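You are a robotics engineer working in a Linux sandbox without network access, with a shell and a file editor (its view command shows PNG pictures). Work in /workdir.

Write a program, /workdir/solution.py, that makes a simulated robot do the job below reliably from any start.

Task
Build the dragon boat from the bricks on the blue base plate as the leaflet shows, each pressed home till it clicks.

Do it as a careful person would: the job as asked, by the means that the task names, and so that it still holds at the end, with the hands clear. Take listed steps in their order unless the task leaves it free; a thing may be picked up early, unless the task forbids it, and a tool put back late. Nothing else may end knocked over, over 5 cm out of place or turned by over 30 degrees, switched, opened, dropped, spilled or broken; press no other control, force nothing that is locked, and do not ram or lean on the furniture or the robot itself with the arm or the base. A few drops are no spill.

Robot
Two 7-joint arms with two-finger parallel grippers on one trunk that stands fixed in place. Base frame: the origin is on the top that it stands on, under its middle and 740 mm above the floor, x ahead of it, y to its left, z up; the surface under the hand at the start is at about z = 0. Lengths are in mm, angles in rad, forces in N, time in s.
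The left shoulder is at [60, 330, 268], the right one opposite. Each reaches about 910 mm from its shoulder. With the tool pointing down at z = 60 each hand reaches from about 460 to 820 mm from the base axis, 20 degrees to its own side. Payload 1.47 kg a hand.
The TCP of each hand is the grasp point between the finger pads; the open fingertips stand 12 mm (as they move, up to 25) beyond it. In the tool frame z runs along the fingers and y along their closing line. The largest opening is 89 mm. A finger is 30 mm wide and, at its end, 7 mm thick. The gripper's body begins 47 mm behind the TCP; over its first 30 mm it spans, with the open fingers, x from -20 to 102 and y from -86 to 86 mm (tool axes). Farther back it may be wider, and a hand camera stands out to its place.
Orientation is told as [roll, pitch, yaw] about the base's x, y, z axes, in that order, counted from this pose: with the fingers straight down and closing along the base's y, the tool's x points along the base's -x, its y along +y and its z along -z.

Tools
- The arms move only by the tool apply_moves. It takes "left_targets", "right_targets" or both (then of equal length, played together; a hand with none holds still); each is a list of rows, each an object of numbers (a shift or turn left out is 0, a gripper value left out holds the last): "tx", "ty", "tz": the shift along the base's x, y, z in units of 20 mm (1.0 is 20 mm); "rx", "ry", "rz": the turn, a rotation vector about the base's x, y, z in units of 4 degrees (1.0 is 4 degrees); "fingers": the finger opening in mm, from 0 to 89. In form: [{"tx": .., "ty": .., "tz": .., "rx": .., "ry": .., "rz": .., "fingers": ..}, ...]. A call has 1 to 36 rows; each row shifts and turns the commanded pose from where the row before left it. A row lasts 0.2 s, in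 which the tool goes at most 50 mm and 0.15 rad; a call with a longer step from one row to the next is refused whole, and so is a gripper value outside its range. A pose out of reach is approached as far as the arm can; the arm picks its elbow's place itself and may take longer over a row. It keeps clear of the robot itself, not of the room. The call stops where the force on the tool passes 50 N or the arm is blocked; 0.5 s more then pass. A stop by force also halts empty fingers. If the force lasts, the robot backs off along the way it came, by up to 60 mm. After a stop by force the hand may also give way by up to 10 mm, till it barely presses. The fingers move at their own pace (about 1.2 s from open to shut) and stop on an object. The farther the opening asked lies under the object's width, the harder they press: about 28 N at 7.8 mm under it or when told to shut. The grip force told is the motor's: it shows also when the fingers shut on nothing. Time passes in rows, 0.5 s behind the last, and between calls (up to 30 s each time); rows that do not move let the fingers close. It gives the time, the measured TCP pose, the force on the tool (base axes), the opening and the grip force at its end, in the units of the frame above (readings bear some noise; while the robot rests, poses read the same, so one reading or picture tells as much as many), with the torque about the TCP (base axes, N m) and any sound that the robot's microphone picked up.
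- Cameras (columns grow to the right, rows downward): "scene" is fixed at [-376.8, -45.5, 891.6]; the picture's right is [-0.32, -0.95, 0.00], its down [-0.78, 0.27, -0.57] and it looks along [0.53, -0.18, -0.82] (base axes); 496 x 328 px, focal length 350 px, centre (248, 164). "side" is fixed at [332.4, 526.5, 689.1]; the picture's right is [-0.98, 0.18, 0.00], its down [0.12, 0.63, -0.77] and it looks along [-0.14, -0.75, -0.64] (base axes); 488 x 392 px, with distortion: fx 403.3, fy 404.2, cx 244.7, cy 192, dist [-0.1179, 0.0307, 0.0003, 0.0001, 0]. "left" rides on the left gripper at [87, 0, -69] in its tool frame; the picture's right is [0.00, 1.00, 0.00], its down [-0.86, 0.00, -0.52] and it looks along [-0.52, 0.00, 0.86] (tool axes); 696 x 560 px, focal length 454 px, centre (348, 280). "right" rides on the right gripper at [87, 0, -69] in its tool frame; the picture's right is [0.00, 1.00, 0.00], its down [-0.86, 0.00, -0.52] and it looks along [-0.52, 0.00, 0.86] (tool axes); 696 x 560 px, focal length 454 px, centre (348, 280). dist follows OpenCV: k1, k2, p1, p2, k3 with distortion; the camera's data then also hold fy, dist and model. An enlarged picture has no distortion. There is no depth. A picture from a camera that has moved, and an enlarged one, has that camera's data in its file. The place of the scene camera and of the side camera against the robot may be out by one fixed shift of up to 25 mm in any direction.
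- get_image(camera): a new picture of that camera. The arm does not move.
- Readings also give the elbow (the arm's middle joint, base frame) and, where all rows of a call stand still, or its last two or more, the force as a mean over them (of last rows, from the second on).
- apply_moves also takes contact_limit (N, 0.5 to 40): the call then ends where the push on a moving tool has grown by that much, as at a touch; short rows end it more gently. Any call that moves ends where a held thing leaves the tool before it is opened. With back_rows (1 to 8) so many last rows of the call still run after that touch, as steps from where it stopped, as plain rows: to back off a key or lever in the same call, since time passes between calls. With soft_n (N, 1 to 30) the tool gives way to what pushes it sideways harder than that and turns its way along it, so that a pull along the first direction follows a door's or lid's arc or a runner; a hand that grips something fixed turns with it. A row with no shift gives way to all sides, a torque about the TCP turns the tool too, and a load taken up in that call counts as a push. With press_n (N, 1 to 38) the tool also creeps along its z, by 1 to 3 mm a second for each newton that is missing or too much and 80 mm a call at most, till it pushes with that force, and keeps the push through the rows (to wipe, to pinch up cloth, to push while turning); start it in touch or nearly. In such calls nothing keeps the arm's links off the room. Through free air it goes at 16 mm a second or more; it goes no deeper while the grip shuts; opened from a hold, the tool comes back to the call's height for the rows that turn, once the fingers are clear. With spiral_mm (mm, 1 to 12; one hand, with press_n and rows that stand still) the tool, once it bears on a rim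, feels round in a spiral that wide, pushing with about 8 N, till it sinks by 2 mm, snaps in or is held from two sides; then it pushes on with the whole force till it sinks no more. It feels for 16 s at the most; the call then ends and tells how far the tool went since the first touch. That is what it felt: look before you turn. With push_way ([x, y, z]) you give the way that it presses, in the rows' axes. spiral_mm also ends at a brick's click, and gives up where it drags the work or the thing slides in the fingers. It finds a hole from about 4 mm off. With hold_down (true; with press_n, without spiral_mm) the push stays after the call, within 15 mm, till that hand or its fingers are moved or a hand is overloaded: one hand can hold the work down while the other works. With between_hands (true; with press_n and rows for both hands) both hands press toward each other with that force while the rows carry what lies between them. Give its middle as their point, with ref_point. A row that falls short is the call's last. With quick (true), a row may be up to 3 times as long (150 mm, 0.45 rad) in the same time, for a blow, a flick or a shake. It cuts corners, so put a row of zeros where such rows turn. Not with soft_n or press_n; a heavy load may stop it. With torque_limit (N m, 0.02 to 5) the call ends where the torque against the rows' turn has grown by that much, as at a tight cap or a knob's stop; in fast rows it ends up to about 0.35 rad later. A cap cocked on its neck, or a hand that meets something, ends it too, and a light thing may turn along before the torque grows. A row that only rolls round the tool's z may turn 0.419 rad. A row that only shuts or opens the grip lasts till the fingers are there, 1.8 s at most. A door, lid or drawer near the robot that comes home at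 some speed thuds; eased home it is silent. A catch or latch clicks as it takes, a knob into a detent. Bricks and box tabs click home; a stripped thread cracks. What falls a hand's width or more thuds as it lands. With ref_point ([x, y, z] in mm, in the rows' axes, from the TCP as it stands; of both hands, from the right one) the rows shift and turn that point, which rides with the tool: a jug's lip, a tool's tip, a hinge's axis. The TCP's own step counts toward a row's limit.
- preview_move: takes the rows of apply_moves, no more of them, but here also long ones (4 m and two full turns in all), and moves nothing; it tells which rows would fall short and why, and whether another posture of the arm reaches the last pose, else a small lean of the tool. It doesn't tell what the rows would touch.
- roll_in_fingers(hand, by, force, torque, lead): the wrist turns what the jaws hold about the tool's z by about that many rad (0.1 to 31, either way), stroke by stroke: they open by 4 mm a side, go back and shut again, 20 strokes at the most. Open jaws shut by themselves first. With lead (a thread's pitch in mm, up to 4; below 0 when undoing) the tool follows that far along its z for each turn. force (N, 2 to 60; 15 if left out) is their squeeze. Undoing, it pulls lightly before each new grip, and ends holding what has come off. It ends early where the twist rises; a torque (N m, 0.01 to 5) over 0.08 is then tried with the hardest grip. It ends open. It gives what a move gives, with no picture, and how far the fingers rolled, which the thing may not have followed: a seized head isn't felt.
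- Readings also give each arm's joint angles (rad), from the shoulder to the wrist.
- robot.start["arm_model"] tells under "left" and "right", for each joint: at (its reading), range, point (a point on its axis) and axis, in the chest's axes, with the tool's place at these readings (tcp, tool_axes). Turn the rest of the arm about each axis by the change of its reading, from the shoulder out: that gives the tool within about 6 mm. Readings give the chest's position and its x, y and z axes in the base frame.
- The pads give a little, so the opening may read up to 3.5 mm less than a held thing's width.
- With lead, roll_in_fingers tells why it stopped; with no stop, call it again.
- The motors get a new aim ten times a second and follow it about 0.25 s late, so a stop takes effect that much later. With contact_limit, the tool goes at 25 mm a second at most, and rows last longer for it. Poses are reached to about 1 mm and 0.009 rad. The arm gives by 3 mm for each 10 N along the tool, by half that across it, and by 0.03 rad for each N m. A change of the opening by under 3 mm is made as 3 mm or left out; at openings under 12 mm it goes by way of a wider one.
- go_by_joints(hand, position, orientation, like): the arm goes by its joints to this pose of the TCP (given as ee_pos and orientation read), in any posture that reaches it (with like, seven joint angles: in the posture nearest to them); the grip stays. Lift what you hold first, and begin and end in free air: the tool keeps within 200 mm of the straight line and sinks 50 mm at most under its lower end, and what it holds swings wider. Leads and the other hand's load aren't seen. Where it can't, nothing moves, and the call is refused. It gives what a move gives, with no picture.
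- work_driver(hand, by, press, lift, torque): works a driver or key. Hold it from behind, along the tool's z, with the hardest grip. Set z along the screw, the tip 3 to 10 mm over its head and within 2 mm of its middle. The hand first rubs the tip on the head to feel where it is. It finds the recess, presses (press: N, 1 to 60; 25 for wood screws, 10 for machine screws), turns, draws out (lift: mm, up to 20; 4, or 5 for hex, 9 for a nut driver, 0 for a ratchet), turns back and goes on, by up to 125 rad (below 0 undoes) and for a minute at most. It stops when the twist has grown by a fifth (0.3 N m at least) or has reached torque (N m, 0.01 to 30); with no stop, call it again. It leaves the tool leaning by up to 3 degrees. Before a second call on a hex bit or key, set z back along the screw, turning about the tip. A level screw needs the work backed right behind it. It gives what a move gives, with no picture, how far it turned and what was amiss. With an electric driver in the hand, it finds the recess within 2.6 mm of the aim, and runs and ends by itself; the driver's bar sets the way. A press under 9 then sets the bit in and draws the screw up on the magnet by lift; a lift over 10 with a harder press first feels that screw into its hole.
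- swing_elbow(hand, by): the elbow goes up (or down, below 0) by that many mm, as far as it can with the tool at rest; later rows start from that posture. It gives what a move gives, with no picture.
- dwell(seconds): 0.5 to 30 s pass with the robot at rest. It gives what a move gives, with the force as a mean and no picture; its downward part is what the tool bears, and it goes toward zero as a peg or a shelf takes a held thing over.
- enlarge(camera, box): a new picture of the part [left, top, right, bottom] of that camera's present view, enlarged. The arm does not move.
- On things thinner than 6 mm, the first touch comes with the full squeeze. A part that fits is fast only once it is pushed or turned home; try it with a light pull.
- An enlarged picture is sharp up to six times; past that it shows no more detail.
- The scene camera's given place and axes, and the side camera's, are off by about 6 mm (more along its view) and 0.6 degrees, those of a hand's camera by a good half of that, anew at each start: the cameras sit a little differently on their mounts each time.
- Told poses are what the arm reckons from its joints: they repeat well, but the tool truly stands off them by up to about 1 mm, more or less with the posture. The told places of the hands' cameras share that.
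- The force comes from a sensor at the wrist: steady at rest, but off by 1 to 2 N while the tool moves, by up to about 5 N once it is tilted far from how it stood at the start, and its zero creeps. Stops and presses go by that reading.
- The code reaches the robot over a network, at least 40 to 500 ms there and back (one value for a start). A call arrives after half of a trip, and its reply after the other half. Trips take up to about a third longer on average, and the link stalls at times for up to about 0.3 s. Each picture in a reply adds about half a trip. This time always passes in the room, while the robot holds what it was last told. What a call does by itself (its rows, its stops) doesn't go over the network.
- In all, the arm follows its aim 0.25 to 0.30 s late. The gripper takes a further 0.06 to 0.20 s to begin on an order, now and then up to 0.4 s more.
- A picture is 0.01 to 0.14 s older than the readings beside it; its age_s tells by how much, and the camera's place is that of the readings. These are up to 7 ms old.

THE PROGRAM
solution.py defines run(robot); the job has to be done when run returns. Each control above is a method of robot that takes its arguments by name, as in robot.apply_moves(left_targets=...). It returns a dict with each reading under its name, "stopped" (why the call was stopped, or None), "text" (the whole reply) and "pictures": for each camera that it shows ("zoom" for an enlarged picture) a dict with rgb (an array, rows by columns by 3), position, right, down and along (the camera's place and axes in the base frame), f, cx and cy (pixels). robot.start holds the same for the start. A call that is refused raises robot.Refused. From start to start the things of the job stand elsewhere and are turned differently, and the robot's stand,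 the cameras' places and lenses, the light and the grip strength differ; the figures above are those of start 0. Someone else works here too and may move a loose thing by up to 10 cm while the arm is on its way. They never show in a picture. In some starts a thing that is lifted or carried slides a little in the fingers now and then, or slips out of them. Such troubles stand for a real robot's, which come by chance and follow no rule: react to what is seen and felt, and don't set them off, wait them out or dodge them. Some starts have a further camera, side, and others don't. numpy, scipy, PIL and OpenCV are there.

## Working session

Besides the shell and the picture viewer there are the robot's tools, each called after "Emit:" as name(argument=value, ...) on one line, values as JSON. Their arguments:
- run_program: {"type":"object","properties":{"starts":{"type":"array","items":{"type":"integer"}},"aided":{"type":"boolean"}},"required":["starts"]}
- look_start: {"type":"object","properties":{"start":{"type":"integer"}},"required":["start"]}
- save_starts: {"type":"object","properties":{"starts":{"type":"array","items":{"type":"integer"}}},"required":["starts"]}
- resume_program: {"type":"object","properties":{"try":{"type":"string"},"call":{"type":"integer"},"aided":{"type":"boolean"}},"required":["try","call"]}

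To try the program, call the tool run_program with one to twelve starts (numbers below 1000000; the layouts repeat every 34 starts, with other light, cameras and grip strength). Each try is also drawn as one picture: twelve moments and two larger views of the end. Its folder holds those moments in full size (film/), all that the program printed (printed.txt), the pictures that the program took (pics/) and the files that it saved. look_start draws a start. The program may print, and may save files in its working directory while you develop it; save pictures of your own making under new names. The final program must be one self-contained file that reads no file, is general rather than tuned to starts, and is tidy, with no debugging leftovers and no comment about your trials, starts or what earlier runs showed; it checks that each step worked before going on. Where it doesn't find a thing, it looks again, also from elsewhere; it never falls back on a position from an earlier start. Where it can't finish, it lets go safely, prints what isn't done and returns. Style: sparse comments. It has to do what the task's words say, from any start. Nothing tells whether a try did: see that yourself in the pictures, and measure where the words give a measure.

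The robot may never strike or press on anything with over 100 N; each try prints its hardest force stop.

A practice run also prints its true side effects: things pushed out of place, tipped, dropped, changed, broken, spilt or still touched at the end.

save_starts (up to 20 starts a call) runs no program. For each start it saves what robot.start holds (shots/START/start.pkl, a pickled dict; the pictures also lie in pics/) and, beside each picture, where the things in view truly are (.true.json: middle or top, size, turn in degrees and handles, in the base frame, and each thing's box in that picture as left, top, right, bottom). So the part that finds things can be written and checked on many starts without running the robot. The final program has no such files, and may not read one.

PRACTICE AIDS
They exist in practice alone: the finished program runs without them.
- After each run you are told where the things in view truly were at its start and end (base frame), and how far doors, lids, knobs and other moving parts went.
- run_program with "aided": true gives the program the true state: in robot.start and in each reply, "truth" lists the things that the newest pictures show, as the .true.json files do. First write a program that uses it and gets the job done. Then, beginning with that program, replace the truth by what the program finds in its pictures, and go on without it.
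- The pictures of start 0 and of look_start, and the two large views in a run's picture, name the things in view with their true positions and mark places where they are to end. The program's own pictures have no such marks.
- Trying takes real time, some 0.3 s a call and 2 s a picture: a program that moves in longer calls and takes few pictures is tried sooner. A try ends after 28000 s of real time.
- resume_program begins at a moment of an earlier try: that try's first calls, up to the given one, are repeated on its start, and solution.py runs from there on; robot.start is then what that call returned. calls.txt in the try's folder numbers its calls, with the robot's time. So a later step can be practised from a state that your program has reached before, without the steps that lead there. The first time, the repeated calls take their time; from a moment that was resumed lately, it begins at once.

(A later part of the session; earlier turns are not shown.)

Emit:
run_program(starts=[1], aided=true)

```text
start 1: the program crashed; ended at 75 s after 53 calls; force stops 0; side effects: none; picture: runs/017_start1/film.png
truly, at the start (base frame, mm): blue base plate middle [303.0, 55.0, 5.0], turned -90.0 degrees; red two-by-four brick middle [282.0, 280.0, 12.0], turned 103.0 degrees; red two-by-four brick middle [335.0, 424.0, 12.0], turned 73.0 degrees; red two-by-three brick middle [297.0, -148.0, 12.0], turned 86.0 degrees; red two-by-three brick middle [336.0, 529.0, 12.0], turned -140.0 degrees; yellow round brick middle [329.0, 190.0, 12.0], turned 140.0 degrees; brown one-by-six brick middle [206.0, 106.0, 12.0], turned -118.0 degrees; brown one-by-six brick middle [162.0, 202.0, 12.0], turned 1.0 degrees; green two-by-two sloped brick middle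 [110.0, -127.0, 12.0], turned 155.0 degrees; green two-by-two brick middle [483.0, -159.0, 12.0], turned -93.0 degrees; green two-by-three brick middle [190.0, -19.0, 12.0], turned 118.0 degrees; orange two-by-two sloped brick middle [208.0, -190.0, 12.0], turned 33.0 degrees; white round brick middle [277.0, 500.0, 12.0], turned -123.0 degrees; white round brick middle [355.0, 341.0, 12.0], turned 36.0 degrees; leaflet middle [571.0, 144.0, 133.0], turned -89.0 degrees
truly, at the end (base frame, mm): blue base plate middle [303.0, 55.0, 5.0], turned -90.0 degrees; red two-by-four brick middle [282.0, 280.0, 12.0], turned 103.0 degrees; red two-by-four brick middle [335.0, 424.0, 12.0], turned 73.0 degrees; red two-by-three brick middle [297.0, -148.0, 12.0], turned 86.0 degrees; red two-by-three brick middle [336.0, 529.0, 12.0], turned -140.0 degrees; yellow round brick middle [329.0, 190.0, 12.0], turned 140.0 degrees; brown one-by-six brick middle [206.0, 106.0, 12.0], turned -118.0 degrees; brown one-by-six brick middle [162.0, 202.0, 12.0], turned 1.0 degrees; green two-by-two sloped brick middle [110.0, -127.0, 12.0], turned 155.0 degrees; green two-by-two brick middle [483.0, -159.0, 12.0], turned -93.0 degrees; green two-by-three brick middle [190.0, -19.0, 12.0], turned 118.0 degrees; orange two-by-two sloped brick middle [208.0, -190.0, 12.0], turned 33.0 degrees; white round brick middle [277.0, 500.0, 12.0], turned -123.0 degrees; white round brick middle [355.0, 341.0, 12.0], turned 36.0 degrees
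Traceback (most recent call last):
  File "solution.py", line 1267, in run
    probe('own',[330,-330,70],[-1,0,0],np.pi,.6)
    ~~~~~^^^^^^^^^^^^^^^^^^^^^^^^^^^^^^^^^^^^^^^
  File "solution.py", line 1244, in probe
    q,ok=R.chain.reach(T(0)[None],(0,.5));q=q[ok][0]
                                            ~~~~~^^^
IndexError: index 0 is out of bounds for axis 0 with size 0
```

```bash
cd /workdir; cat runs/017_start1/log.txt
```

```text
[174.4 606.6 329.6] [ 337.  -445.2  330. ]
column clear [ 60.  60.  60.  60.  60.  49.  36.  24.  11.  -2. -16. -29.]
    right hand would fall short: row 15, 16, 17, 18, 19, 20, 21, 22, 23, 24, 25, 26, 27, 28, 29, 30, 31, 32, 33, 34, 35, 36 (row 15: the arm would meet the other arm; short by 4.0 mm and 0.0 rad; no clear posture reaches the last pose from here)
['stopped', 'text', 'right hand would fall short', 'truth', 'pictures']
   refused row 15 53.42 it found no way there; nothing moved
   last 15 53.42
column side clear [ 60.  60.  60.  60.  60.  48.  35.  22.  10.  -4. -19. -34.]
    right hand would fall short: row 15, 16, 17, 18, 19, 20, 21, 22, 23, 24, 25, 26, 27, 28, 29, 30, 31, 32, 33, 34, 35, 36 (row 15: the arm would meet the other arm; short by 5.0 mm and 0.0 rad; no clear posture reaches the last pose from here)
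   refused row 15 52.43 it found no way there; nothing moved
   last 15 52.43
mast front clear [60. 60. 60. 60. 60. 60. 52. 42. 34. 27. 17.  6.]
    every row is in reach
   all ok
   last 35 1.02
mast front side clear [ 60.  60.  60.  60.  56.  41.  26.  11.  -4. -17. -25. -33.]
    every row is in reach
   last 25 -4.27
mast right clear [ 38.  41.  37.  32.  24.  17.  10.   3.  -4.  -9. -13. -17.]
    every row is in reach
   last 25 -3.89
```

```bash
cd /workdir && wc -l src/*.py *.py | tail -50 && cat src/a_base.py src/b_shapes.py src/c_view.py
```

```text
    82 src/a_base.py
    84 src/b_shapes.py
   182 src/c_view.py
    64 src/d_chain.py
    94 src/e_room.py
    45 src/f_mount.py
   195 src/g_arm.py
   100 src/h_model.py
    56 src/k_scene.py
    26 src/l_search.py
    88 src/m_plan.py
   195 src/n_build.py
    21 dbg.py
     5 dev.py
    20 devv.py
    17 e1.py
    22 e2.py
    22 e3.py
     9 e4.py
    13 e5.py
    19 e6.py
    23 e7.py
    36 e8.py
    52 exlib.py
    21 ov.py
  1268 solution.py
    23 t1.py
    18 t10.py
     7 t11.py
    11 t12.py
    15 t13.py
    23 t14.py
    10 t2.py
    46 t3.py
     6 t4.py
    30 t5.py
    18 t6.py
    15 t7.py
    24 t8.py
     9 t9.py
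    49 x5.py
  3063 total
"""Build the brick dragon boat on the blue base plate."""
import cv2
import numpy as np
from scipy.optimize import least_squares, minimize
from scipy.spatial import ConvexHull
from scipy.spatial.transform import Rotation

PITCH, TALL, PLATE_TALL = 16.0, 19.2, 6.4
STUD_TALL, STUD_R, BORE_R, PLAY, BEVEL, LIP = 4.2, 4.65, 2.95, 0.1, 0.15, 3.4
DOWN = np.diag([-1.0, 1.0, -1.0])
X, Y, Z = np.eye(3)


class Trouble(Exception):
    """A step did not work out."""


def turn(vector):
    return Rotation.from_rotvec(vector).as_matrix()


def turn_of(matrix):
    return Rotation.from_matrix(matrix[:3, :3]).as_rotvec()


def pose(position=(0, 0, 0), axes=None):
    result = np.eye(4)
    result[:3, 3] = position
    if axes is not None:
        result[:3, :3] = axes
    return result


def flat(x, y, z=0.0, yaw=0.0):
    return pose((x, y, z), turn(Z * yaw))


def inverse(t):
    return pose(-t[:3, :3].T @ t[:3, 3], t[:3, :3].T)


def carry(t, points):
    return np.asarray(points) @ t[:3, :3].T + t[:3, 3]


def shifted(t, by):
    return pose(t[:3, 3] + by, t[:3, :3])


def yaw_of(t):
    return np.arctan2(t[1, 0], t[0, 0])


def tilt_of(t):
    return np.arccos(np.clip(t[2, 2], -1, 1))


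def norm(v):
    return np.linalg.norm(v, axis=-1)


def unit(v):
    return v / np.maximum(norm(v), 1e-9)[..., None]


def wrap(angle, period=2 * np.pi):
    return (angle + period / 2) % period - period / 2


def grid(*axes):
    return np.stack(np.meshgrid(*axes, indexing="ij"), -1).reshape(-1, len(axes))


def span(half, step):
    return np.arange(-round(half / step), round(half / step) + 1) * float(step)


def circle(count):
    angles = (np.arange(count) + 0.5) * 2 * np.pi / count
    return np.c_[np.cos(angles), np.sin(angles), 0 * angles]


class Shape:
    """A convex body with studs; the origin is the middle of its underside."""

    def __init__(self, colour, nx, ny, form="box", tall=TALL):
        self.colour, self.form, self.tall = colour, form, tall
        self.half = np.array([nx, ny]) * PITCH / 2 - PLAY
        self.symmetry = 1 if form == "slope" else 4 if nx == ny else 2
        a, b = self.half
        if form == "round":
            rim = circle(40) * a
            self.corners = np.r_[rim, rim + Z * tall]
        else:
            side = [(-a, 0), (a, 0), (-a, tall)]
            side += [(0, tall), (a, LIP)] if form == "slope" else [(a, tall)]
            self.corners = np.array([(x, y, z) for x, z in side for y in (-b, b)], float)
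        self.cells = grid(np.arange(nx) - (nx - 1) / 2, np.arange(ny) - (ny - 1) / 2, [0]) * PITCH
        self.studs = self.cells[:ny if form == "slope" else None] + Z * (tall + STUD_TALL)
        self.outline = np.r_[self.corners, (self.studs[:, None] + circle(8) * STUD_R).reshape(-1, 3)]
        self.middle = Z * tall / 2
        hull = ConvexHull(self.corners)
        self.planes = np.unique(hull.equations.round(5), axis=0)
        self._sample_edges(hull)

    def _sample_edges(self, hull):
        """Each sample: point, tangent, the normals of its two faces, and its bright side if known."""
        rows = []
        for i, (face, beside) in enumerate(zip(hull.simplices, hull.neighbors)):
            for k, j in enumerate(beside):
                n1, n2 = hull.equations[i, :3], hull.equations[j, :3]
                if j < i or n1 @ n2 > 0.9999:
                    continue
                start, end = self.corners[np.delete(face, k)] - (n1 + n2) * BEVEL * (1 - n1 @ n2)
                count = max(1, int(norm(end - start) / 2))
                rows += [(start + (end - start) * (s + 0.5) / count, unit(end - start), n1, n2, 0 * Z)
                         for s in range(count)]
        for stud in self.studs:
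            for out in circle(12 if len(self.studs) > 20 else 24):
                along = np.cross(Z, out)
                rows += [(stud + out * STUD_R, along, Z, Z, -out), (stud + out * BORE_R, along, Z, Z, out)]
        self.samples = np.array(rows)

    def hides(self, points, eye, margin):
        """Which points (own frame) lie behind the body or a stud, seen from eye."""
        hidden = ray_hits(self.planes, points, eye, margin)
        top = self.studs[0, 2]
        if eye[2] > top:
            for level in (top, top - STUD_TALL / 2):
                share = (level - points[:, 2]) / np.maximum(eye[2] - points[:, 2], 1e-6)
                at = (points + (eye - points) * share[:, None])[:, :2]
                first, last = self.studs[0, :2], self.studs[-1, :2]
                nearest = np.clip(first + np.round((at - first) / PITCH) * PITCH, first, last)
                hidden |= (points[:, 2] < level - 0.5) & (norm(at - nearest) < STUD_R + 0.6)
        return hidden


def ray_hits(planes, points, eye, margin=0.0):
    """Which lines from points to eye pass through the convex solid, grown by margin."""
    start = points @ planes[:, :3].T + planes[:, 3] - margin
    rate = planes[:, :3] @ eye + planes[:, 3] - margin - start
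    rate = np.where(np.abs(rate) < 1e-9, 1e-9, rate)
    cross = -start / rate
    enter = np.where(rate < 0, cross, 0).max(1).clip(0)
    leave = np.where(rate > 0, cross, 1).min(1).clip(None, 1)
    return enter < leave


def box_planes(low, high):
    return np.c_[np.r_[np.eye(3), -np.eye(3)], np.r_[-np.array(high, float), low]]


PLATE = Shape("blue", 12, 6, tall=PLATE_TALL)
SHAPES = {
    "red two-by-four": Shape("red", 4, 2),
    "red two-by-three": Shape("red", 3, 2),
    "yellow round": Shape("yellow", 2, 2, "round"),
    "brown one-by-six": Shape("brown", 6, 1),
    "green slope": Shape("green", 2, 2, "slope"),
    "green two-by-two": Shape("green", 2, 2),
    "green two-by-three": Shape("green", 3, 2),
    "orange slope": Shape("orange", 2, 2, "slope"),
    "white round": Shape("white", 1, 1, "round"),
}


def tip_reach(opening):
    """How far the fingertips stand beyond the TCP."""
    return np.sqrt(55.0 ** 2 - (opening / 2 - 9) ** 2) - 30.0


def finger_solids(opening):
    """Boxes in the tool frame that cover what the fingers hide from the hand's camera."""
    inner, tip = opening / 2, tip_reach(opening)
    boxes = [((-16, inner, -60), (16, inner + 8, tip + 0.5)), ((-16, inner + 5, -60), (16, inner + 15, tip - 13)),
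             ((-16, inner + 5, -60), (16, inner + 40, tip - 34))]
    mirrored = [((lo[0], -hi[1], lo[2]), (hi[0], -lo[1], hi[2])) for lo, hi in boxes]
    return [box_planes(lo, hi) for lo, hi in boxes + mirrored]


class View:
    """A picture with its camera's pose and the hand that took it."""

    def __init__(self, picture, camera, tool, opening):
        self.rgb, self.camera, self.tool, self.opening = picture["rgb"], camera, tool, opening
        self.f, self.centre = picture["f"], np.array([picture["cx"], picture["cy"]]) - 0.5
        self.size = np.array(self.rgb.shape[1::-1])
        self.eye = camera[:3, 3]
        self._tones = {}

    def tones(self, blur):
        if blur not in self._tones:
            self._tones[blur] = cv2.GaussianBlur(self.rgb.astype(np.float32), (0, 0), blur)
        return self._tones[blur]

    def local(self, points):
        return (points - self.eye) @ self.camera[:3, :3]

    def project(self, points):
        local = self.local(np.asarray(points, float))
        return local[..., :2] / np.maximum(local[..., 2:], 1e-3) * self.f + self.centre

    def scale(self, point):
        """Pixels for each millimetre at a point."""
        return self.f / max(self.local(point)[2], 1.0)

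    def on_level(self, pixels, z):
        flat_rays = (np.asarray(pixels, float) - self.centre) / self.f
        rays = flat_rays @ self.camera[:3, :2].T + self.camera[:3, 2]
        return self.eye + rays * (z - self.eye[2]) / np.minimum(rays[..., 2:], -1e-3)

    def shows(self, points, border=4):
        """Which points are inside the picture and not behind a finger."""
        pixels = self.project(points)
        seen = ((pixels > border) & (pixels < self.size - 1 - border)).all(1) & (self.local(points)[:, 2] > 20)
        back = inverse(self.tool)
        for planes in finger_solids(self.opening):
            seen &= ~ray_hits(planes, carry(back, points), carry(back, self.eye), 0.3)
        return seen


def sample(image, pixels):
    pixels = np.ascontiguousarray(pixels, np.float32)
    return cv2.remap(image, pixels, None, cv2.INTER_LINEAR, borderMode=cv2.BORDER_REPLICATE)


LUMA = np.array([0.35, 0.45, 0.2], np.float32)


def visible_edges(view, parts, frame, others=(), near=None):
    """Edge samples of parts [(shape, pose in frame)] that the view shows: point, tangent, bright side."""
    placed = [(shape, frame @ at) for shape, at in parts]
    found = []
    for index, (shape, at) in enumerate(placed):
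        rows = shape.samples @ at[:3, :3].T
        points = rows[:, 0] + at[:3, 3]
        sight = unit(view.eye - points)
        facing = np.einsum("nkj,nj->nk", rows[:, 2:4], sight)
        ring = norm(rows[:, 4]) > 0
        smooth = ((rows[:, 2] * rows[:, 3]).sum(1) > 0.95) & ~ring
        keep = np.where(smooth, facing.prod(1) < 0, facing.max(1) > 0.2) & view.shows(points)
        if near is not None:
            keep &= norm(points - near[0]) < near[1]
        points, rows = points[keep], rows[keep]
        for k, (other, where) in enumerate(placed + list(others)):
            back = inverse(where)
            seen = ~other.hides(carry(back, points), carry(back, view.eye), -0.45 if k == index else 0.5)
            points, rows = points[seen], rows[seen]
        found.append(np.stack([points, rows[:, 1], rows[:, 4]], 1))
    return np.concatenate(found)


def edge_normals(view, edges):
    """Pixels of the samples, and picture normals that point to the bright side where it is known."""
    pixels = view.project(edges[:, 0])
    along = unit(view.project(edges[:, 0] + 0.05 * edges[:, 1]) - pixels)
    normals = along[:, ::-1] * [1, -1]
    bright = ((view.project(edges[:, 0] + 0.05 * edges[:, 2]) - pixels) * normals).sum(1)
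    return pixels, normals * np.where(bright < 0, -1, 1)[:, None], norm(edges[:, 2]) > 0


def edge_strength(view, pixels, normals, ring, blur, one_level=False):
    """Step in tone across each sample; pixels and normals are (samples, trials, 2)."""
    tones, reach = view.tones(blur), max(0.8, blur)
    ahead, behind = sample(tones, pixels + normals * reach), sample(tones, pixels - normals * reach)
    level = (ahead + behind) @ LUMA / 2 + 25
    step = np.where(ring[:, None], (ahead - behind) @ LUMA, np.sqrt((ahead - behind) ** 2 @ LUMA))
    return step / (level.mean(1, keepdims=True) if one_level else level)


def sweep(view, parts, frame, moves, others=(), near=None, blur_mm=0.5):
    """The best of frame @ move over all moves, with its edge score."""
    edges = visible_edges(view, parts, frame, others, near)
    if len(edges) < 12:
        return frame, -1.0
    edges = edges[::len(edges) // 500 + 1]
    _, normals, ring = edge_normals(view, edges)
    blur = round(float(np.clip(blur_mm * view.scale(edges[:, 0].mean(0)), 0.7, 5)), 1)
    local = carry(inverse(frame), edges[:, 0])
    scores = []
    for first in range(0, len(moves), 1000):
        trials = frame @ moves[first:first + 1000]
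        pixels = view.project((trials[:, :3, :3] @ local.T + trials[:, :3, 3:]).transpose(2, 0, 1))
        strength = edge_strength(view, pixels, normals[:, None], ring, blur)
        scores.append(np.tanh(strength / 0.15).mean(0))
    scores = np.concatenate(scores)
    return frame @ moves[scores.argmax()], float(scores.max())


def moves_of(shifts=((0, 0, 0),), turns=((0, 0, 0),), about=(0, 0, 0)):
    """All pairs of a shift and a turn about a point, as poses."""
    shifts, axes = np.asarray(shifts, float), Rotation.from_rotvec(np.asarray(turns, float)).as_matrix()
    result = np.tile(np.eye(4), (len(shifts), len(axes), 1, 1))
    result[:, :, :3, :3] = axes
    result[:, :, :3, 3] = shifts[:, None] + about - axes @ np.asarray(about, float)
    return result.reshape(-1, 4, 4)


def find_edges(view, edges, reach):
    """For each sample: picture normal, distance to the edge along it, and a weight."""
    pixels, normals, ring = edge_normals(view, edges)
    offsets = span(reach, 0.5)
    trials = pixels[:, None] + normals[:, None] * offsets[:, None]
    strength = edge_strength(view, trials, normals[:, None], ring, 0.7, one_level=True)
    peak = (strength[:, 1:-1] >= strength[:, :-2]) & (strength[:, 1:-1] > strength[:, 2:])
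    best = (strength[:, 1:-1] * peak * np.exp(-0.8 * (offsets[1:-1] / reach) ** 2)).argmax(1)
    rows = np.arange(len(edges))
    before, top, after = (strength[rows, best + k] for k in range(3))
    between = (after - before) / np.maximum(4 * top - 2 * before - 2 * after, 1e-6)
    weight = np.clip((top - 0.015) / 0.08, 0, 1) * peak[rows, best]
    return normals, offsets[best + 1] + 0.5 * np.clip(between, -0.5, 0.5), weight


def pixel_rates(view, points, normals):
    """How fast each pixel moves along its normal as its point moves."""
    local = view.local(points)
    rates = np.c_[normals, -(normals * local[:, :2]).sum(1) / local[:, 2]] * (view.f / local[:, 2:])
    return rates @ view.camera[:3, :3].T


def refine(view, parts, frame, slack, others=(), near=None, prior=None, reaches=(1.2, 0.8, 0.6, 0.5, 0.5)):
    """Fit frame to the picture's edges; slack is the trust in prior, along and about its own axes.

    Gives the frame, the share of edges that agree, and their number.
    """
    prior = frame if prior is None else prior
    stiffness = np.diag(1 / np.asarray(slack, float) ** 2)
    agree = np.zeros(0)
    for reach_mm in reaches:
        edges = visible_edges(view, parts, frame, others, near)
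        if len(edges) < 12:
            return frame, 0.0, len(edges)
        reach = max(2.0, reach_mm * view.scale(edges[:, 0].mean(0)))
        normals, misses, weight = find_edges(view, edges, reach)
        rates = pixel_rates(view, edges[:, 0], normals)
        arms = edges[:, 0] - frame[:3, 3]
        jacobian = np.c_[rates @ prior[:3, :3], np.cross(arms, rates) @ prior[:3, :3]]
        drift = np.r_[frame[:3, 3] - prior[:3, 3], turn_of(frame @ inverse(prior))].reshape(2, 3) @ prior[:3, :3]
        step = np.zeros(6)
        for width in (0.6, 0.4, 0.3, 0.25):
            robust = weight / (1 + ((misses - jacobian @ step) / (width * reach)) ** 2) ** 2
            weighted = jacobian.T * robust
            step = np.linalg.solve(weighted @ jacobian + stiffness, weighted @ misses - stiffness @ drift.ravel())
        frame = pose(frame[:3, 3] + prior[:3, :3] @ step[:3], turn(prior[:3, :3] @ step[3:]) @ frame[:3, :3])
        agree = (weight > 0.2) & (np.abs(misses - jacobian @ step) < max(0.8, 0.35 * reach))
    return frame, float(agree.mean()), len(agree)
```

```bash
cd /workdir && cat src/d_chain.py src/e_room.py src/f_mount.py src/g_arm.py
```

```text
class Chain:
    """The kinematics of one arm, for many postures at once."""

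    def __init__(self, model, chest):
        self.at = np.array(model["at"], float)
        self.low, self.high = np.array(model["range"], float).T
        self.points = carry(chest, model["point"])
        self.axes = unit(np.array(model["axis"], float) @ chest[:3, :3].T)
        self.tool = chest @ pose(model["tcp"], Rotation.from_matrix(np.array(model["tool_axes"]).T).as_matrix())
        self.shoulder = self.points[0]
        self.cross = np.array([np.cross(axis, np.eye(3)).T for axis in self.axes])

    def links(self, postures):
        """How each link has moved from where the model tells it: (postures, 7, 4, 4)."""
        angles = (postures - self.at)[..., None, None]
        axes = np.eye(3) + np.sin(angles) * self.cross + (1 - np.cos(angles)) * (self.cross @ self.cross)
        result = np.tile(np.eye(4), (len(postures), 7, 1, 1))
        result[..., :3, :3] = axes
        result[..., :3, 3] = self.points - (axes @ self.points[..., None])[..., 0]
        for joint in range(1, 7):
            result[:, joint] = result[:, joint - 1] @ result[:, joint]
        return result

    def tools(self, postures):
        return self.links(postures)[:, 6] @ self.tool

    def solve(self, goals, seeds, rounds=22):
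        """Postures near the seeds that bring the tool to the goals, and which of them do."""
        postures = np.array(seeds, float)
        free = self.high - self.low > 6
        for left in range(rounds, -1, -1):
            links = self.links(postures)
            tools = links[:, 6] @ self.tool
            spins = Rotation.from_matrix(goals[:, :3, :3] @ tools[:, :3, :3].transpose(0, 2, 1)).as_rotvec()
            errors = np.c_[(goals - tools)[:, :3, 3] / 300, spins]
            if not left or norm(errors).max() < 1e-3:
                break
            axes = (links[..., :3, :3] @ self.axes[..., None])[..., 0]
            points = (links[..., :3, :3] @ self.points[..., None])[..., 0] + links[..., :3, 3]
            rates = np.concatenate([np.cross(axes, tools[:, None, :3, 3] - points) / 300, axes], 2)
            pull = np.linalg.solve(rates.transpose(0, 2, 1) @ rates + 2e-3 * np.eye(6), errors[..., None])
            steps = (rates @ pull)[..., 0]
            postures += steps / np.maximum(1, np.abs(steps).max(1, keepdims=True) / 0.5)
            postures = np.where(free, postures, postures.clip(self.low + 0.05, self.high - 0.05))
        inside = ((postures > self.low + 0.04) & (postures < self.high - 0.04)).all(1)
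        return postures, (norm(errors) < 4e-3) & inside

    def reach(self, goals, twists=(0, -0.6, 0.6)):
        """For each goal and each twist of the elbow: a posture, and whether it gets there."""
        goals = np.repeat(goals, len(twists), 0)
        wrists = goals[:, :3, 3] - 250 * goals[:, :3, 2] - self.shoulder
        bend = np.clip((700 - norm(wrists)) / 500, 0, 1)
        seeds = np.zeros((len(goals), 7))
        seeds[:, 2] = np.resize(twists, len(goals))
        seeds[:, 0] = np.arctan2(wrists[:, 1], wrists[:, 0]) * self.axes[0, 2] - seeds[:, 2]
        seeds[:, 1], seeds[:, 3], seeds[:, 5] = 0.9 - 1.2 * bend, 1.1 + 1.6 * bend, 1.1
        between = self.tools(seeds)[:, :3, :3].transpose(0, 2, 1) @ goals[:, :3, :3]
        seeds[:, 6] = np.arctan2(between[:, 1, 0], between[:, 0, 0]) * np.sign(self.axes[6] @ self.tool[:3, 2])
        postures, _ = self.solve(goals, seeds)
        postures[:, ::2] = wrap(postures[:, ::2])
        postures, good = self.solve(goals, postures, 0)
        return postures.reshape(-1, len(twists), 7), good.reshape(-1, len(twists))


def block(frame, low, high, radius=0.0):
    """An obstacle: a box whose outline is grown by radius round its z."""
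    low, high = np.array(low, float), np.array(high, float)
    return frame @ pose((low + high) / 2), (high - low) / 2, radius


def rod(start, end, radius, cap=0.7):
    along = unit(np.subtract(end, start))
    side = unit(np.cross(along, X if abs(along[0]) < 0.9 else Y))
    frame = pose(start, np.c_[side, np.cross(along, side), along])
    return block(frame, -Z * radius * cap, Z * (norm(np.subtract(end, start)) + radius * cap), radius)


def part_blocks(shape, at, exact=False):
    """A brick as obstacles: one hull, or its body and each stud."""
    half, radius = (np.zeros(2), shape.half[0]) if shape.form == "round" else (shape.half, 0.0)
    blocks = [block(at, np.r_[-half, 0], np.r_[half, shape.tall + (0 if exact else STUD_TALL)], radius)]
    return blocks + [block(at, stud - Z * STUD_TALL, stud, STUD_R) for stud in shape.studs if exact]


def gaps(spheres, blocks, most=60.0):
    """For each set of spheres (sets, spheres, 4): the gap to the nearest obstacle."""
    flat_spheres = spheres.reshape(-1, 4).astype(np.float32)
    result = np.full(len(flat_spheres), most, np.float32)
    lows, highs = (flat_spheres[:, :3].T + sign * (flat_spheres[:, 3] + most) for sign in (-1, 1))
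    for frame, half, radius in blocks:
        extent = np.abs(frame[:3, :3]) @ (half + [radius, radius, 0])
        near = (lows < (frame[:3, 3] + extent)[:, None]) & (highs > (frame[:3, 3] - extent)[:, None])
        near = np.flatnonzero(near[0] & near[1] & near[2])
        if len(near):
            out = np.abs((flat_spheres[near, :3] - frame[:3, 3]) @ frame[:3, :3]) - half
            across = norm(out[:, :2].clip(0)) + out[:, :2].max(1).clip(None, 0) - radius
            gap = np.hypot(across.clip(0), out[:, 2].clip(0)) + np.maximum(across, out[:, 2]).clip(None, 0)
            result[near] = np.minimum(result[near], gap - flat_spheres[near, 3])
    return result.reshape(spheres.shape[:2]).min(1)


def beads(start, end, radius):
    """Spheres (x, y, z, radius) that fill a rod."""
    count = int(np.ceil(norm(np.subtract(end, start)) / radius * 1.2)) + 1
    return np.linspace(np.r_[start, radius], np.r_[end, radius], count)


def link_rods(chain):
    """The arm's links as rods: the link, both ends and the radius."""
    shoulder, _, upper, elbow, wrist, _, flange = chain.points
    axes = chain.axes
    forearm = axes[4] * np.sign(axes[4] @ (wrist - elbow))
    knee = wrist - forearm * (forearm @ (wrist - elbow))
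    crown = flange - chain.tool[:3, 2] * 97
    middle = shoulder + 0.55 * (upper - shoulder)
    return [
        (1, shoulder, shoulder + 85 * axes[1], 50),
        (1, shoulder + 85 * axes[1], middle + 75 * axes[1], 50),
        (2, middle, upper, 48),
        (2, elbow, elbow - 60 * axes[3], 52),
        (3, elbow - 60 * axes[3], knee + 70 * forearm - 45 * axes[3], 48),
        (4, knee + 90 * forearm, wrist - 110 * forearm, 48),
        (4, wrist - 110 * forearm, wrist + 35 * axes[5], 48),
        (5, wrist - 25 * axes[5], crown, 46),
        (5, crown, flange, 43),
    ]


def hand_spheres(opening):
    """Spheres round the fingers, the gripper's body and the camera, in the tool frame."""
    inner, tip = opening / 2, tip_reach(opening)
    fingers = [(x, inner + 3.3, tip - z, 4.2) for x in (-11.8, -4, 4, 11.8) for z in (4.2, 11)]
    fingers += [(x, inner + 6, tip - z, 8.5) for x in (-7.5, 7.5) for z in (21, 32)]
    half = np.r_[fingers, beads((0, inner + 12, tip - 46), (0, 40 + 0.68 * inner, tip - 70), 16),
                 [(0, 32, -68, 23), (12, 20, -88, 32), (-8, 20, -88, 32), (0, 16, -122, 40)]]
    extras = [(0, 0, -68, 23), (92, 0, -78, 23), (-42, 0, -100, 24)]
    return np.r_[half, half * [1, -1, 1, 1], extras, beads((72, 0, -98), (45, 0, -118), 12)]


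def carry_spheres(frames, spheres):
    """Spheres moved by frames (sets, 1 or spheres, 4, 4)."""
    middles = (frames[..., :3, :3] @ spheres[:, :3, None])[..., 0] + frames[..., :3, 3]
    return np.concatenate([middles, np.broadcast_to(spheres[:, 3:], middles.shape[:2] + (1,))], 2)


HOME = np.eye(4)
MAST = [block(HOME, (0, 0, 0), (0, 0, 45), 51), block(HOME, (0, 0, 0), (0, 0, 80), 42),
        block(HOME, (-115, -34, 75), (78, 34, 118)), rod((0, 0, 105), (-180, -30, 900), 24, 0)]
TABLE = block(HOME, (-2000, -2000, -200), (2000, 2000, 0))


def stand_blocks(shoulder):
    """An arm's column with its foot and plug."""
    foot = flat(*shoulder[:2])
    return [block(foot, (0, 0, 0), (0, 0, 300), 52), block(foot, (0, 0, 0), (0, 0, 12), 65),
            block(foot, (-92, -32, 0), (0, 32, 55))]
def finger_edges(opening):
    """Samples of the fingers' outline in the tool frame: point, tangent, bright side."""
    tip, inner = tip_reach(opening), opening / 2
    rows = []
    for side in (1, -1):
        rows += [((16, side * (inner + 6.7), tip - z), Z, side * Y) for z in np.linspace(4, 11, 8)]
        rows += [((16, side * (inner + y), tip - 3.0), Y, Z) for y in np.linspace(3.2, 6, 8)]
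        rows += [((x, side * inner, tip - 1.5), X, -side * Y) for x in np.linspace(-10, 10, 8)]
        rows += [((-14.75, side * inner, tip - z), Z, -side * Y) for z in np.linspace(5, 22, 8)]
    return np.array(rows, float)


def fit_mount(shots, mount):
    """The camera's pose in the tool frame, from pictures of the fingers, and how well it fits."""
    def views_from(camera):
        return [View(picture, camera, np.eye(4), opening) for picture, opening in shots]

    outlines = [finger_edges(opening) for _, opening in shots]
    shifts = grid(span(9, 0.6), span(9, 0.6), span(9, 1.5)) @ mount[:3, :3].T
    scores = 0
    for view, edges in zip(views_from(mount), outlines):
        _, normals, ring = edge_normals(view, edges)
        pixels = view.project(edges[:, :1] - shifts)
        scores = scores + np.tanh(edge_strength(view, pixels, normals[:, None], ring, 2.0) / 0.5).mean(0)
    fitted = shifted(mount, shifts[scores.argmax()])
    stiffness = np.diag(1 / np.array([6, 6, 6, 0.002, 0.002, 0.002]) ** 2)
    for reach in (6, 4, 3, 2, 2):
        jacobian, misses, weight = [], [], []
        for view, edges in zip(views_from(fitted), outlines):
            normals, miss, trust = find_edges(view, edges, reach)
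            rates = pixel_rates(view, edges[:, 0], normals)
            jacobian.append(-np.c_[rates, np.cross(edges[:, 0] - view.eye, rates)])
            misses.append(miss)
            weight.append(trust)
        jacobian, misses, weight = map(np.concatenate, (jacobian, misses, weight))
        weighted = jacobian.T * weight / (1 + (2 * misses / reach) ** 2)
        drift = np.r_[fitted[:3, 3] - mount[:3, 3], turn_of(fitted @ inverse(mount))]
        step = np.linalg.solve(weighted @ jacobian + stiffness, weighted @ misses - stiffness @ drift)
        fitted = pose(fitted[:3, 3] + step[:3], turn(step[3:]) @ fitted[:3, :3])
    return fitted, float(((weight > 0.3) & (np.abs(misses) < 1.2)).mean())


def camera_of(picture):
    axes = np.c_[picture["right"], picture["down"], picture["along"]]
    return pose(picture["position"], Rotation.from_matrix(axes).as_matrix())


class Arm:
    """One arm with its gripper and camera; readings are shared by both arms."""

    def __init__(self, robot, side, readings):
        self.robot, self.side, self.readings = robot, side, readings
        chest = pose(readings["chest position"], np.array(readings["chest axes"]).T)
        self.chain = Chain(readings["arm_model"][side], chest)
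        self.rods = link_rods(self.chain)
        strings = [beads(*ends) for _, *ends in self.rods]
        self.spheres = np.concatenate(strings)
        self.riders = np.repeat([link for link, *_ in self.rods], [len(string) for string in strings])
        self.aim = self.tool
        self.blank = readings["pictures"][side]
        self.mount = self.told_mount = inverse(self.tool) @ camera_of(self.blank)
        self.load = self.held = None
        self.clicked = False

    def read(self, name):
        return np.array(self.readings[f"{self.side}_{name}"], float)

    @property
    def tool(self):
        return pose(self.read("ee_pos"), Rotation.from_euler("xyz", self.read("orientation")).as_matrix() @ DOWN)

    @property
    def opening(self):
        return float(self.read("opening"))

    @property
    def joints(self):
        return self.read("joint angles")

    def call(self, name, **arguments):
        reply = getattr(self.robot, name)(**arguments)
        self.readings.update({key: value for key, value in reply.items() if key != "pictures"})
        self.clicked |= any(line.startswith("heard") and "click" in line for line in reply["text"].split("\n"))
        return reply

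    def play(self, rows, **options):
        reply = self.call("apply_moves", **{f"{self.side}_targets": rows}, **options)
        if reply["stopped"] or "press_n" in options:
            self.aim = self.tool
        return reply

    def move(self, *goals, step=25.0, **options):
        """Go straight through poses of the tool; tells whether nothing stopped it."""
        rows = []
        for goal in goals:
            shift, spin = goal[:3, 3] - self.aim[:3, 3], turn_of(goal @ inverse(self.aim))
            count = int(max(1, np.ceil(norm(shift) / step), np.ceil(norm(spin) / 0.12)))
            values = np.r_[shift / 20, np.degrees(spin) / 4] / count
            rows += [dict(zip(("tx", "ty", "tz", "rx", "ry", "rz"), values.tolist())) for _ in range(count)]
            self.aim = goal
        return not any(self.play(rows[first:first + 36], **options)["stopped"] for first in range(0, len(rows), 36))

    def shift(self, by, **options):
        return self.move(shifted(self.aim, by), **options)

    def grip(self, opening):
        self.play([{"fingers": float(np.clip(opening, 0, 89))}, {}])

    def press(self, force, rows=6):
        self.play([{} for _ in range(rows)], press_n=force, push_way=[0, 0, -1])

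    def look(self, around=None):
        """A picture from the hand; with points given, enlarged to hold them."""
        if around is None:
            picture = self.call("get_image", camera=self.side)["pictures"][self.side]
        else:
            plain = self.view_from(self.tool)
            pixels = plain.project(around).clip(0, plain.size)
            half = np.minimum(np.maximum(np.ptp(pixels, axis=0), plain.size / 6), plain.size) / 2
            middle = np.clip((pixels.min(0) + pixels.max(0)) / 2, half, plain.size - half)
            box = np.r_[middle - half, middle + half].astype(int).tolist()
            picture = self.call("enlarge", camera=self.side, box=box)["pictures"]["zoom"]
        tool = camera_of(picture) @ inverse(self.told_mount)
        return View(picture, tool @ self.mount, tool, self.opening)

    def view_from(self, tool, opening=None):
        """The geometry of a picture that would be taken at a pose of the tool."""
        return View(self.blank, tool @ self.mount, tool, self.opening if opening is None else opening)

    def calibrate(self):
        """Find how the camera truly sits, from the look of the fingers."""
        shots = []
        for opening in (45, 89):
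            self.grip(opening)
            shots.append((self.call("get_image", camera=self.side)["pictures"][self.side], self.opening))
        fitted, agreement = fit_mount(shots, self.told_mount)
        if agreement > 0.7:
            self.mount = fitted
        return agreement > 0.7

    def blocks(self, posture):
        """The arm in a posture, as obstacles."""
        links = self.chain.links(posture[None])[0]
        tool = links[6] @ self.chain.tool
        rods = [rod(*carry(links[link], [start, end]), radius + 4, 1) for link, start, end, radius in self.rods]
        return rods + [block(tool, (-65, -86, -165), (40, 86, 30)), block(tool, (0, -25, -130), (115, 25, -50))]

    def clearance(self, postures, blocks, opening, loaded=False):
        """For each posture: the gap from the arm to the obstacles and to itself."""
        links = self.chain.links(postures)
        hand = hand_spheres(opening)
        if loaded and self.load is not None:
            cells = self.load.cells + self.load.middle
            hand = np.r_[hand, np.c_[carry(self.held, cells), np.full(len(cells), 11.5)]]
        spheres = np.concatenate([carry_spheres(links[:, self.riders], self.spheres),
                                  carry_spheres(links[:, 6:] @ self.chain.tool, hand)], 1)
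        riders = np.r_[self.riders, np.full(len(hand), 6)]
        upper, outer = spheres[:, riders < 3][:, :-4], spheres[:, riders > 4]
        outer = outer[:, outer[0, :, 3] > 20]
        own = norm(upper[:, :, None, :3] - outer[:, None, :, :3]) - upper[:, :, None, 3] - outer[:, None, :, 3]
        stand = gaps(spheres[:, riders > 3], stand_blocks(self.chain.shoulder))
        return np.minimum.reduce([gaps(spheres, blocks), stand, own.min((1, 2)) + 8])

    def route(self, goal, blocks):
        """Postures through which the arm gets to the goal with room to spare, or None."""
        def room(postures):
            return self.clearance(np.array(postures), blocks + [TABLE], self.opening, loaded=True)

        def free(first, last):
            count = int(np.abs((last - first) * [12, 12, 8, 10, 4, 4, 2]).sum()) + 3
            line = np.linspace(first, last, count)
            return (room(line) > np.minimum(20, least + 30 * norm(line[:, None, :6] - ends[:, :6]).min(1))).all()

        start = self.joints
        ends = np.array([start, goal])
        least = room(ends).min() - 2
        if free(start, goal):
            return [goal]
        random = np.random.default_rng(0)
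        tools, leaving, arriving = self.chain.tools(ends), [], []
        for spread in (0.4, 0.8, 1.5):
            share = random.uniform(-0.2, 1.2, (160, 1)).clip(0, 1)
            seeds = start + share * (goal - start)
            seeds[:, 6] += random.normal(0, spread, len(seeds)) * (random.random(len(seeds)) < 0.4)
            vias = self.chain.tools(seeds)
            vias[:, :3, 3] += spread * (random.normal(0, 90, (len(seeds), 3)) * [1, 1, 0.7] + Z * 110)
            vias, good = self.chain.solve(vias, seeds)
            vias = vias[good][room(vias[good]) > 22] if good.any() else vias[good]
            for via in vias[np.argsort(norm(vias - start) + norm(vias - goal))][:50]:
                out, back = free(start, via), free(via, goal)
                if out and back:
                    return [via, goal]
                leaving += [via] * bool(out)
                arriving += [via] * bool(back)
            pairs = sorted(((a, b) for a in leaving for b in arriving), key=lambda pair: norm(pair[0] - pair[1]))
            for first, second in pairs[:60]:
                if free(first, second):
                    return [first, second, goal]
        return None

    def travel(self, goal, blocks):
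        """Go by the joints to a posture."""
        route = self.route(goal, blocks)
        if route is None:
            raise Trouble("there is no free way for the arm")
        last = self.joints
        for via in route:
            pieces = int(np.abs(via - last)[:6].max() / 0.9) + 1
            for posture in np.linspace(last, via, pieces + 1)[1:]:
                tool = self.chain.tools(posture[None])[0]
                angles = Rotation.from_matrix(tool[:3, :3] @ DOWN).as_euler("xyz")
                try:
                    reply = self.call("go_by_joints", hand=self.side, position=tool[:3, 3].tolist(),
                                      orientation=angles.tolist(), like=posture.tolist())
                except self.robot.Refused as refusal:
                    raise Trouble(f"the arm refused a move: {refusal}") from None
                self.aim = self.tool if reply["stopped"] else tool
                if reply["stopped"]:
                    raise Trouble(f"the arm was stopped on its way: {reply['stopped']}")
            last = via

    def approaches(self, tools, blocks, opening, back, twists=(0, -0.6, 0.6)):
        """For each pose of the tool: the cost of coming in along the fingers, and the posture to begin in."""
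        postures, good = self.chain.reach(tools, twists)
        postures, good = postures.reshape(-1, 7), good.ravel()
        goals = np.repeat(tools, len(twists), 0)
        gap, margin = np.full(len(goals), 60.0), np.full(len(goals), 1.0)
        for distance in (0, 0.15 * back, 0.5 * back, back):
            live = np.flatnonzero(good)
            if not len(live):
                break
            postures[live], good[live] = self.chain.solve(goals[live] @ pose(-Z * distance), postures[live])
            gap[live] = np.minimum(gap[live], self.clearance(postures[live], blocks, opening))
            limits = np.minimum(postures[live] - self.chain.low, self.chain.high - postures[live])
            margin[live] = np.minimum(margin[live], np.minimum(limits.min(1), postures[live, 3] - 0.45))
            good &= (gap > 0.3) & (margin > 0.05)
        cost = 3 * np.exp(-gap.clip(0) / 8) + 3 * np.exp(-margin.clip(0) / 0.12) + 0.4 * np.abs(postures[:, 2])
        cost = np.where(good, cost, np.inf).reshape(len(tools), -1)
        best = cost.argmin(1) + np.arange(len(tools)) * len(twists)
        return cost.min(1), postures[best]
```

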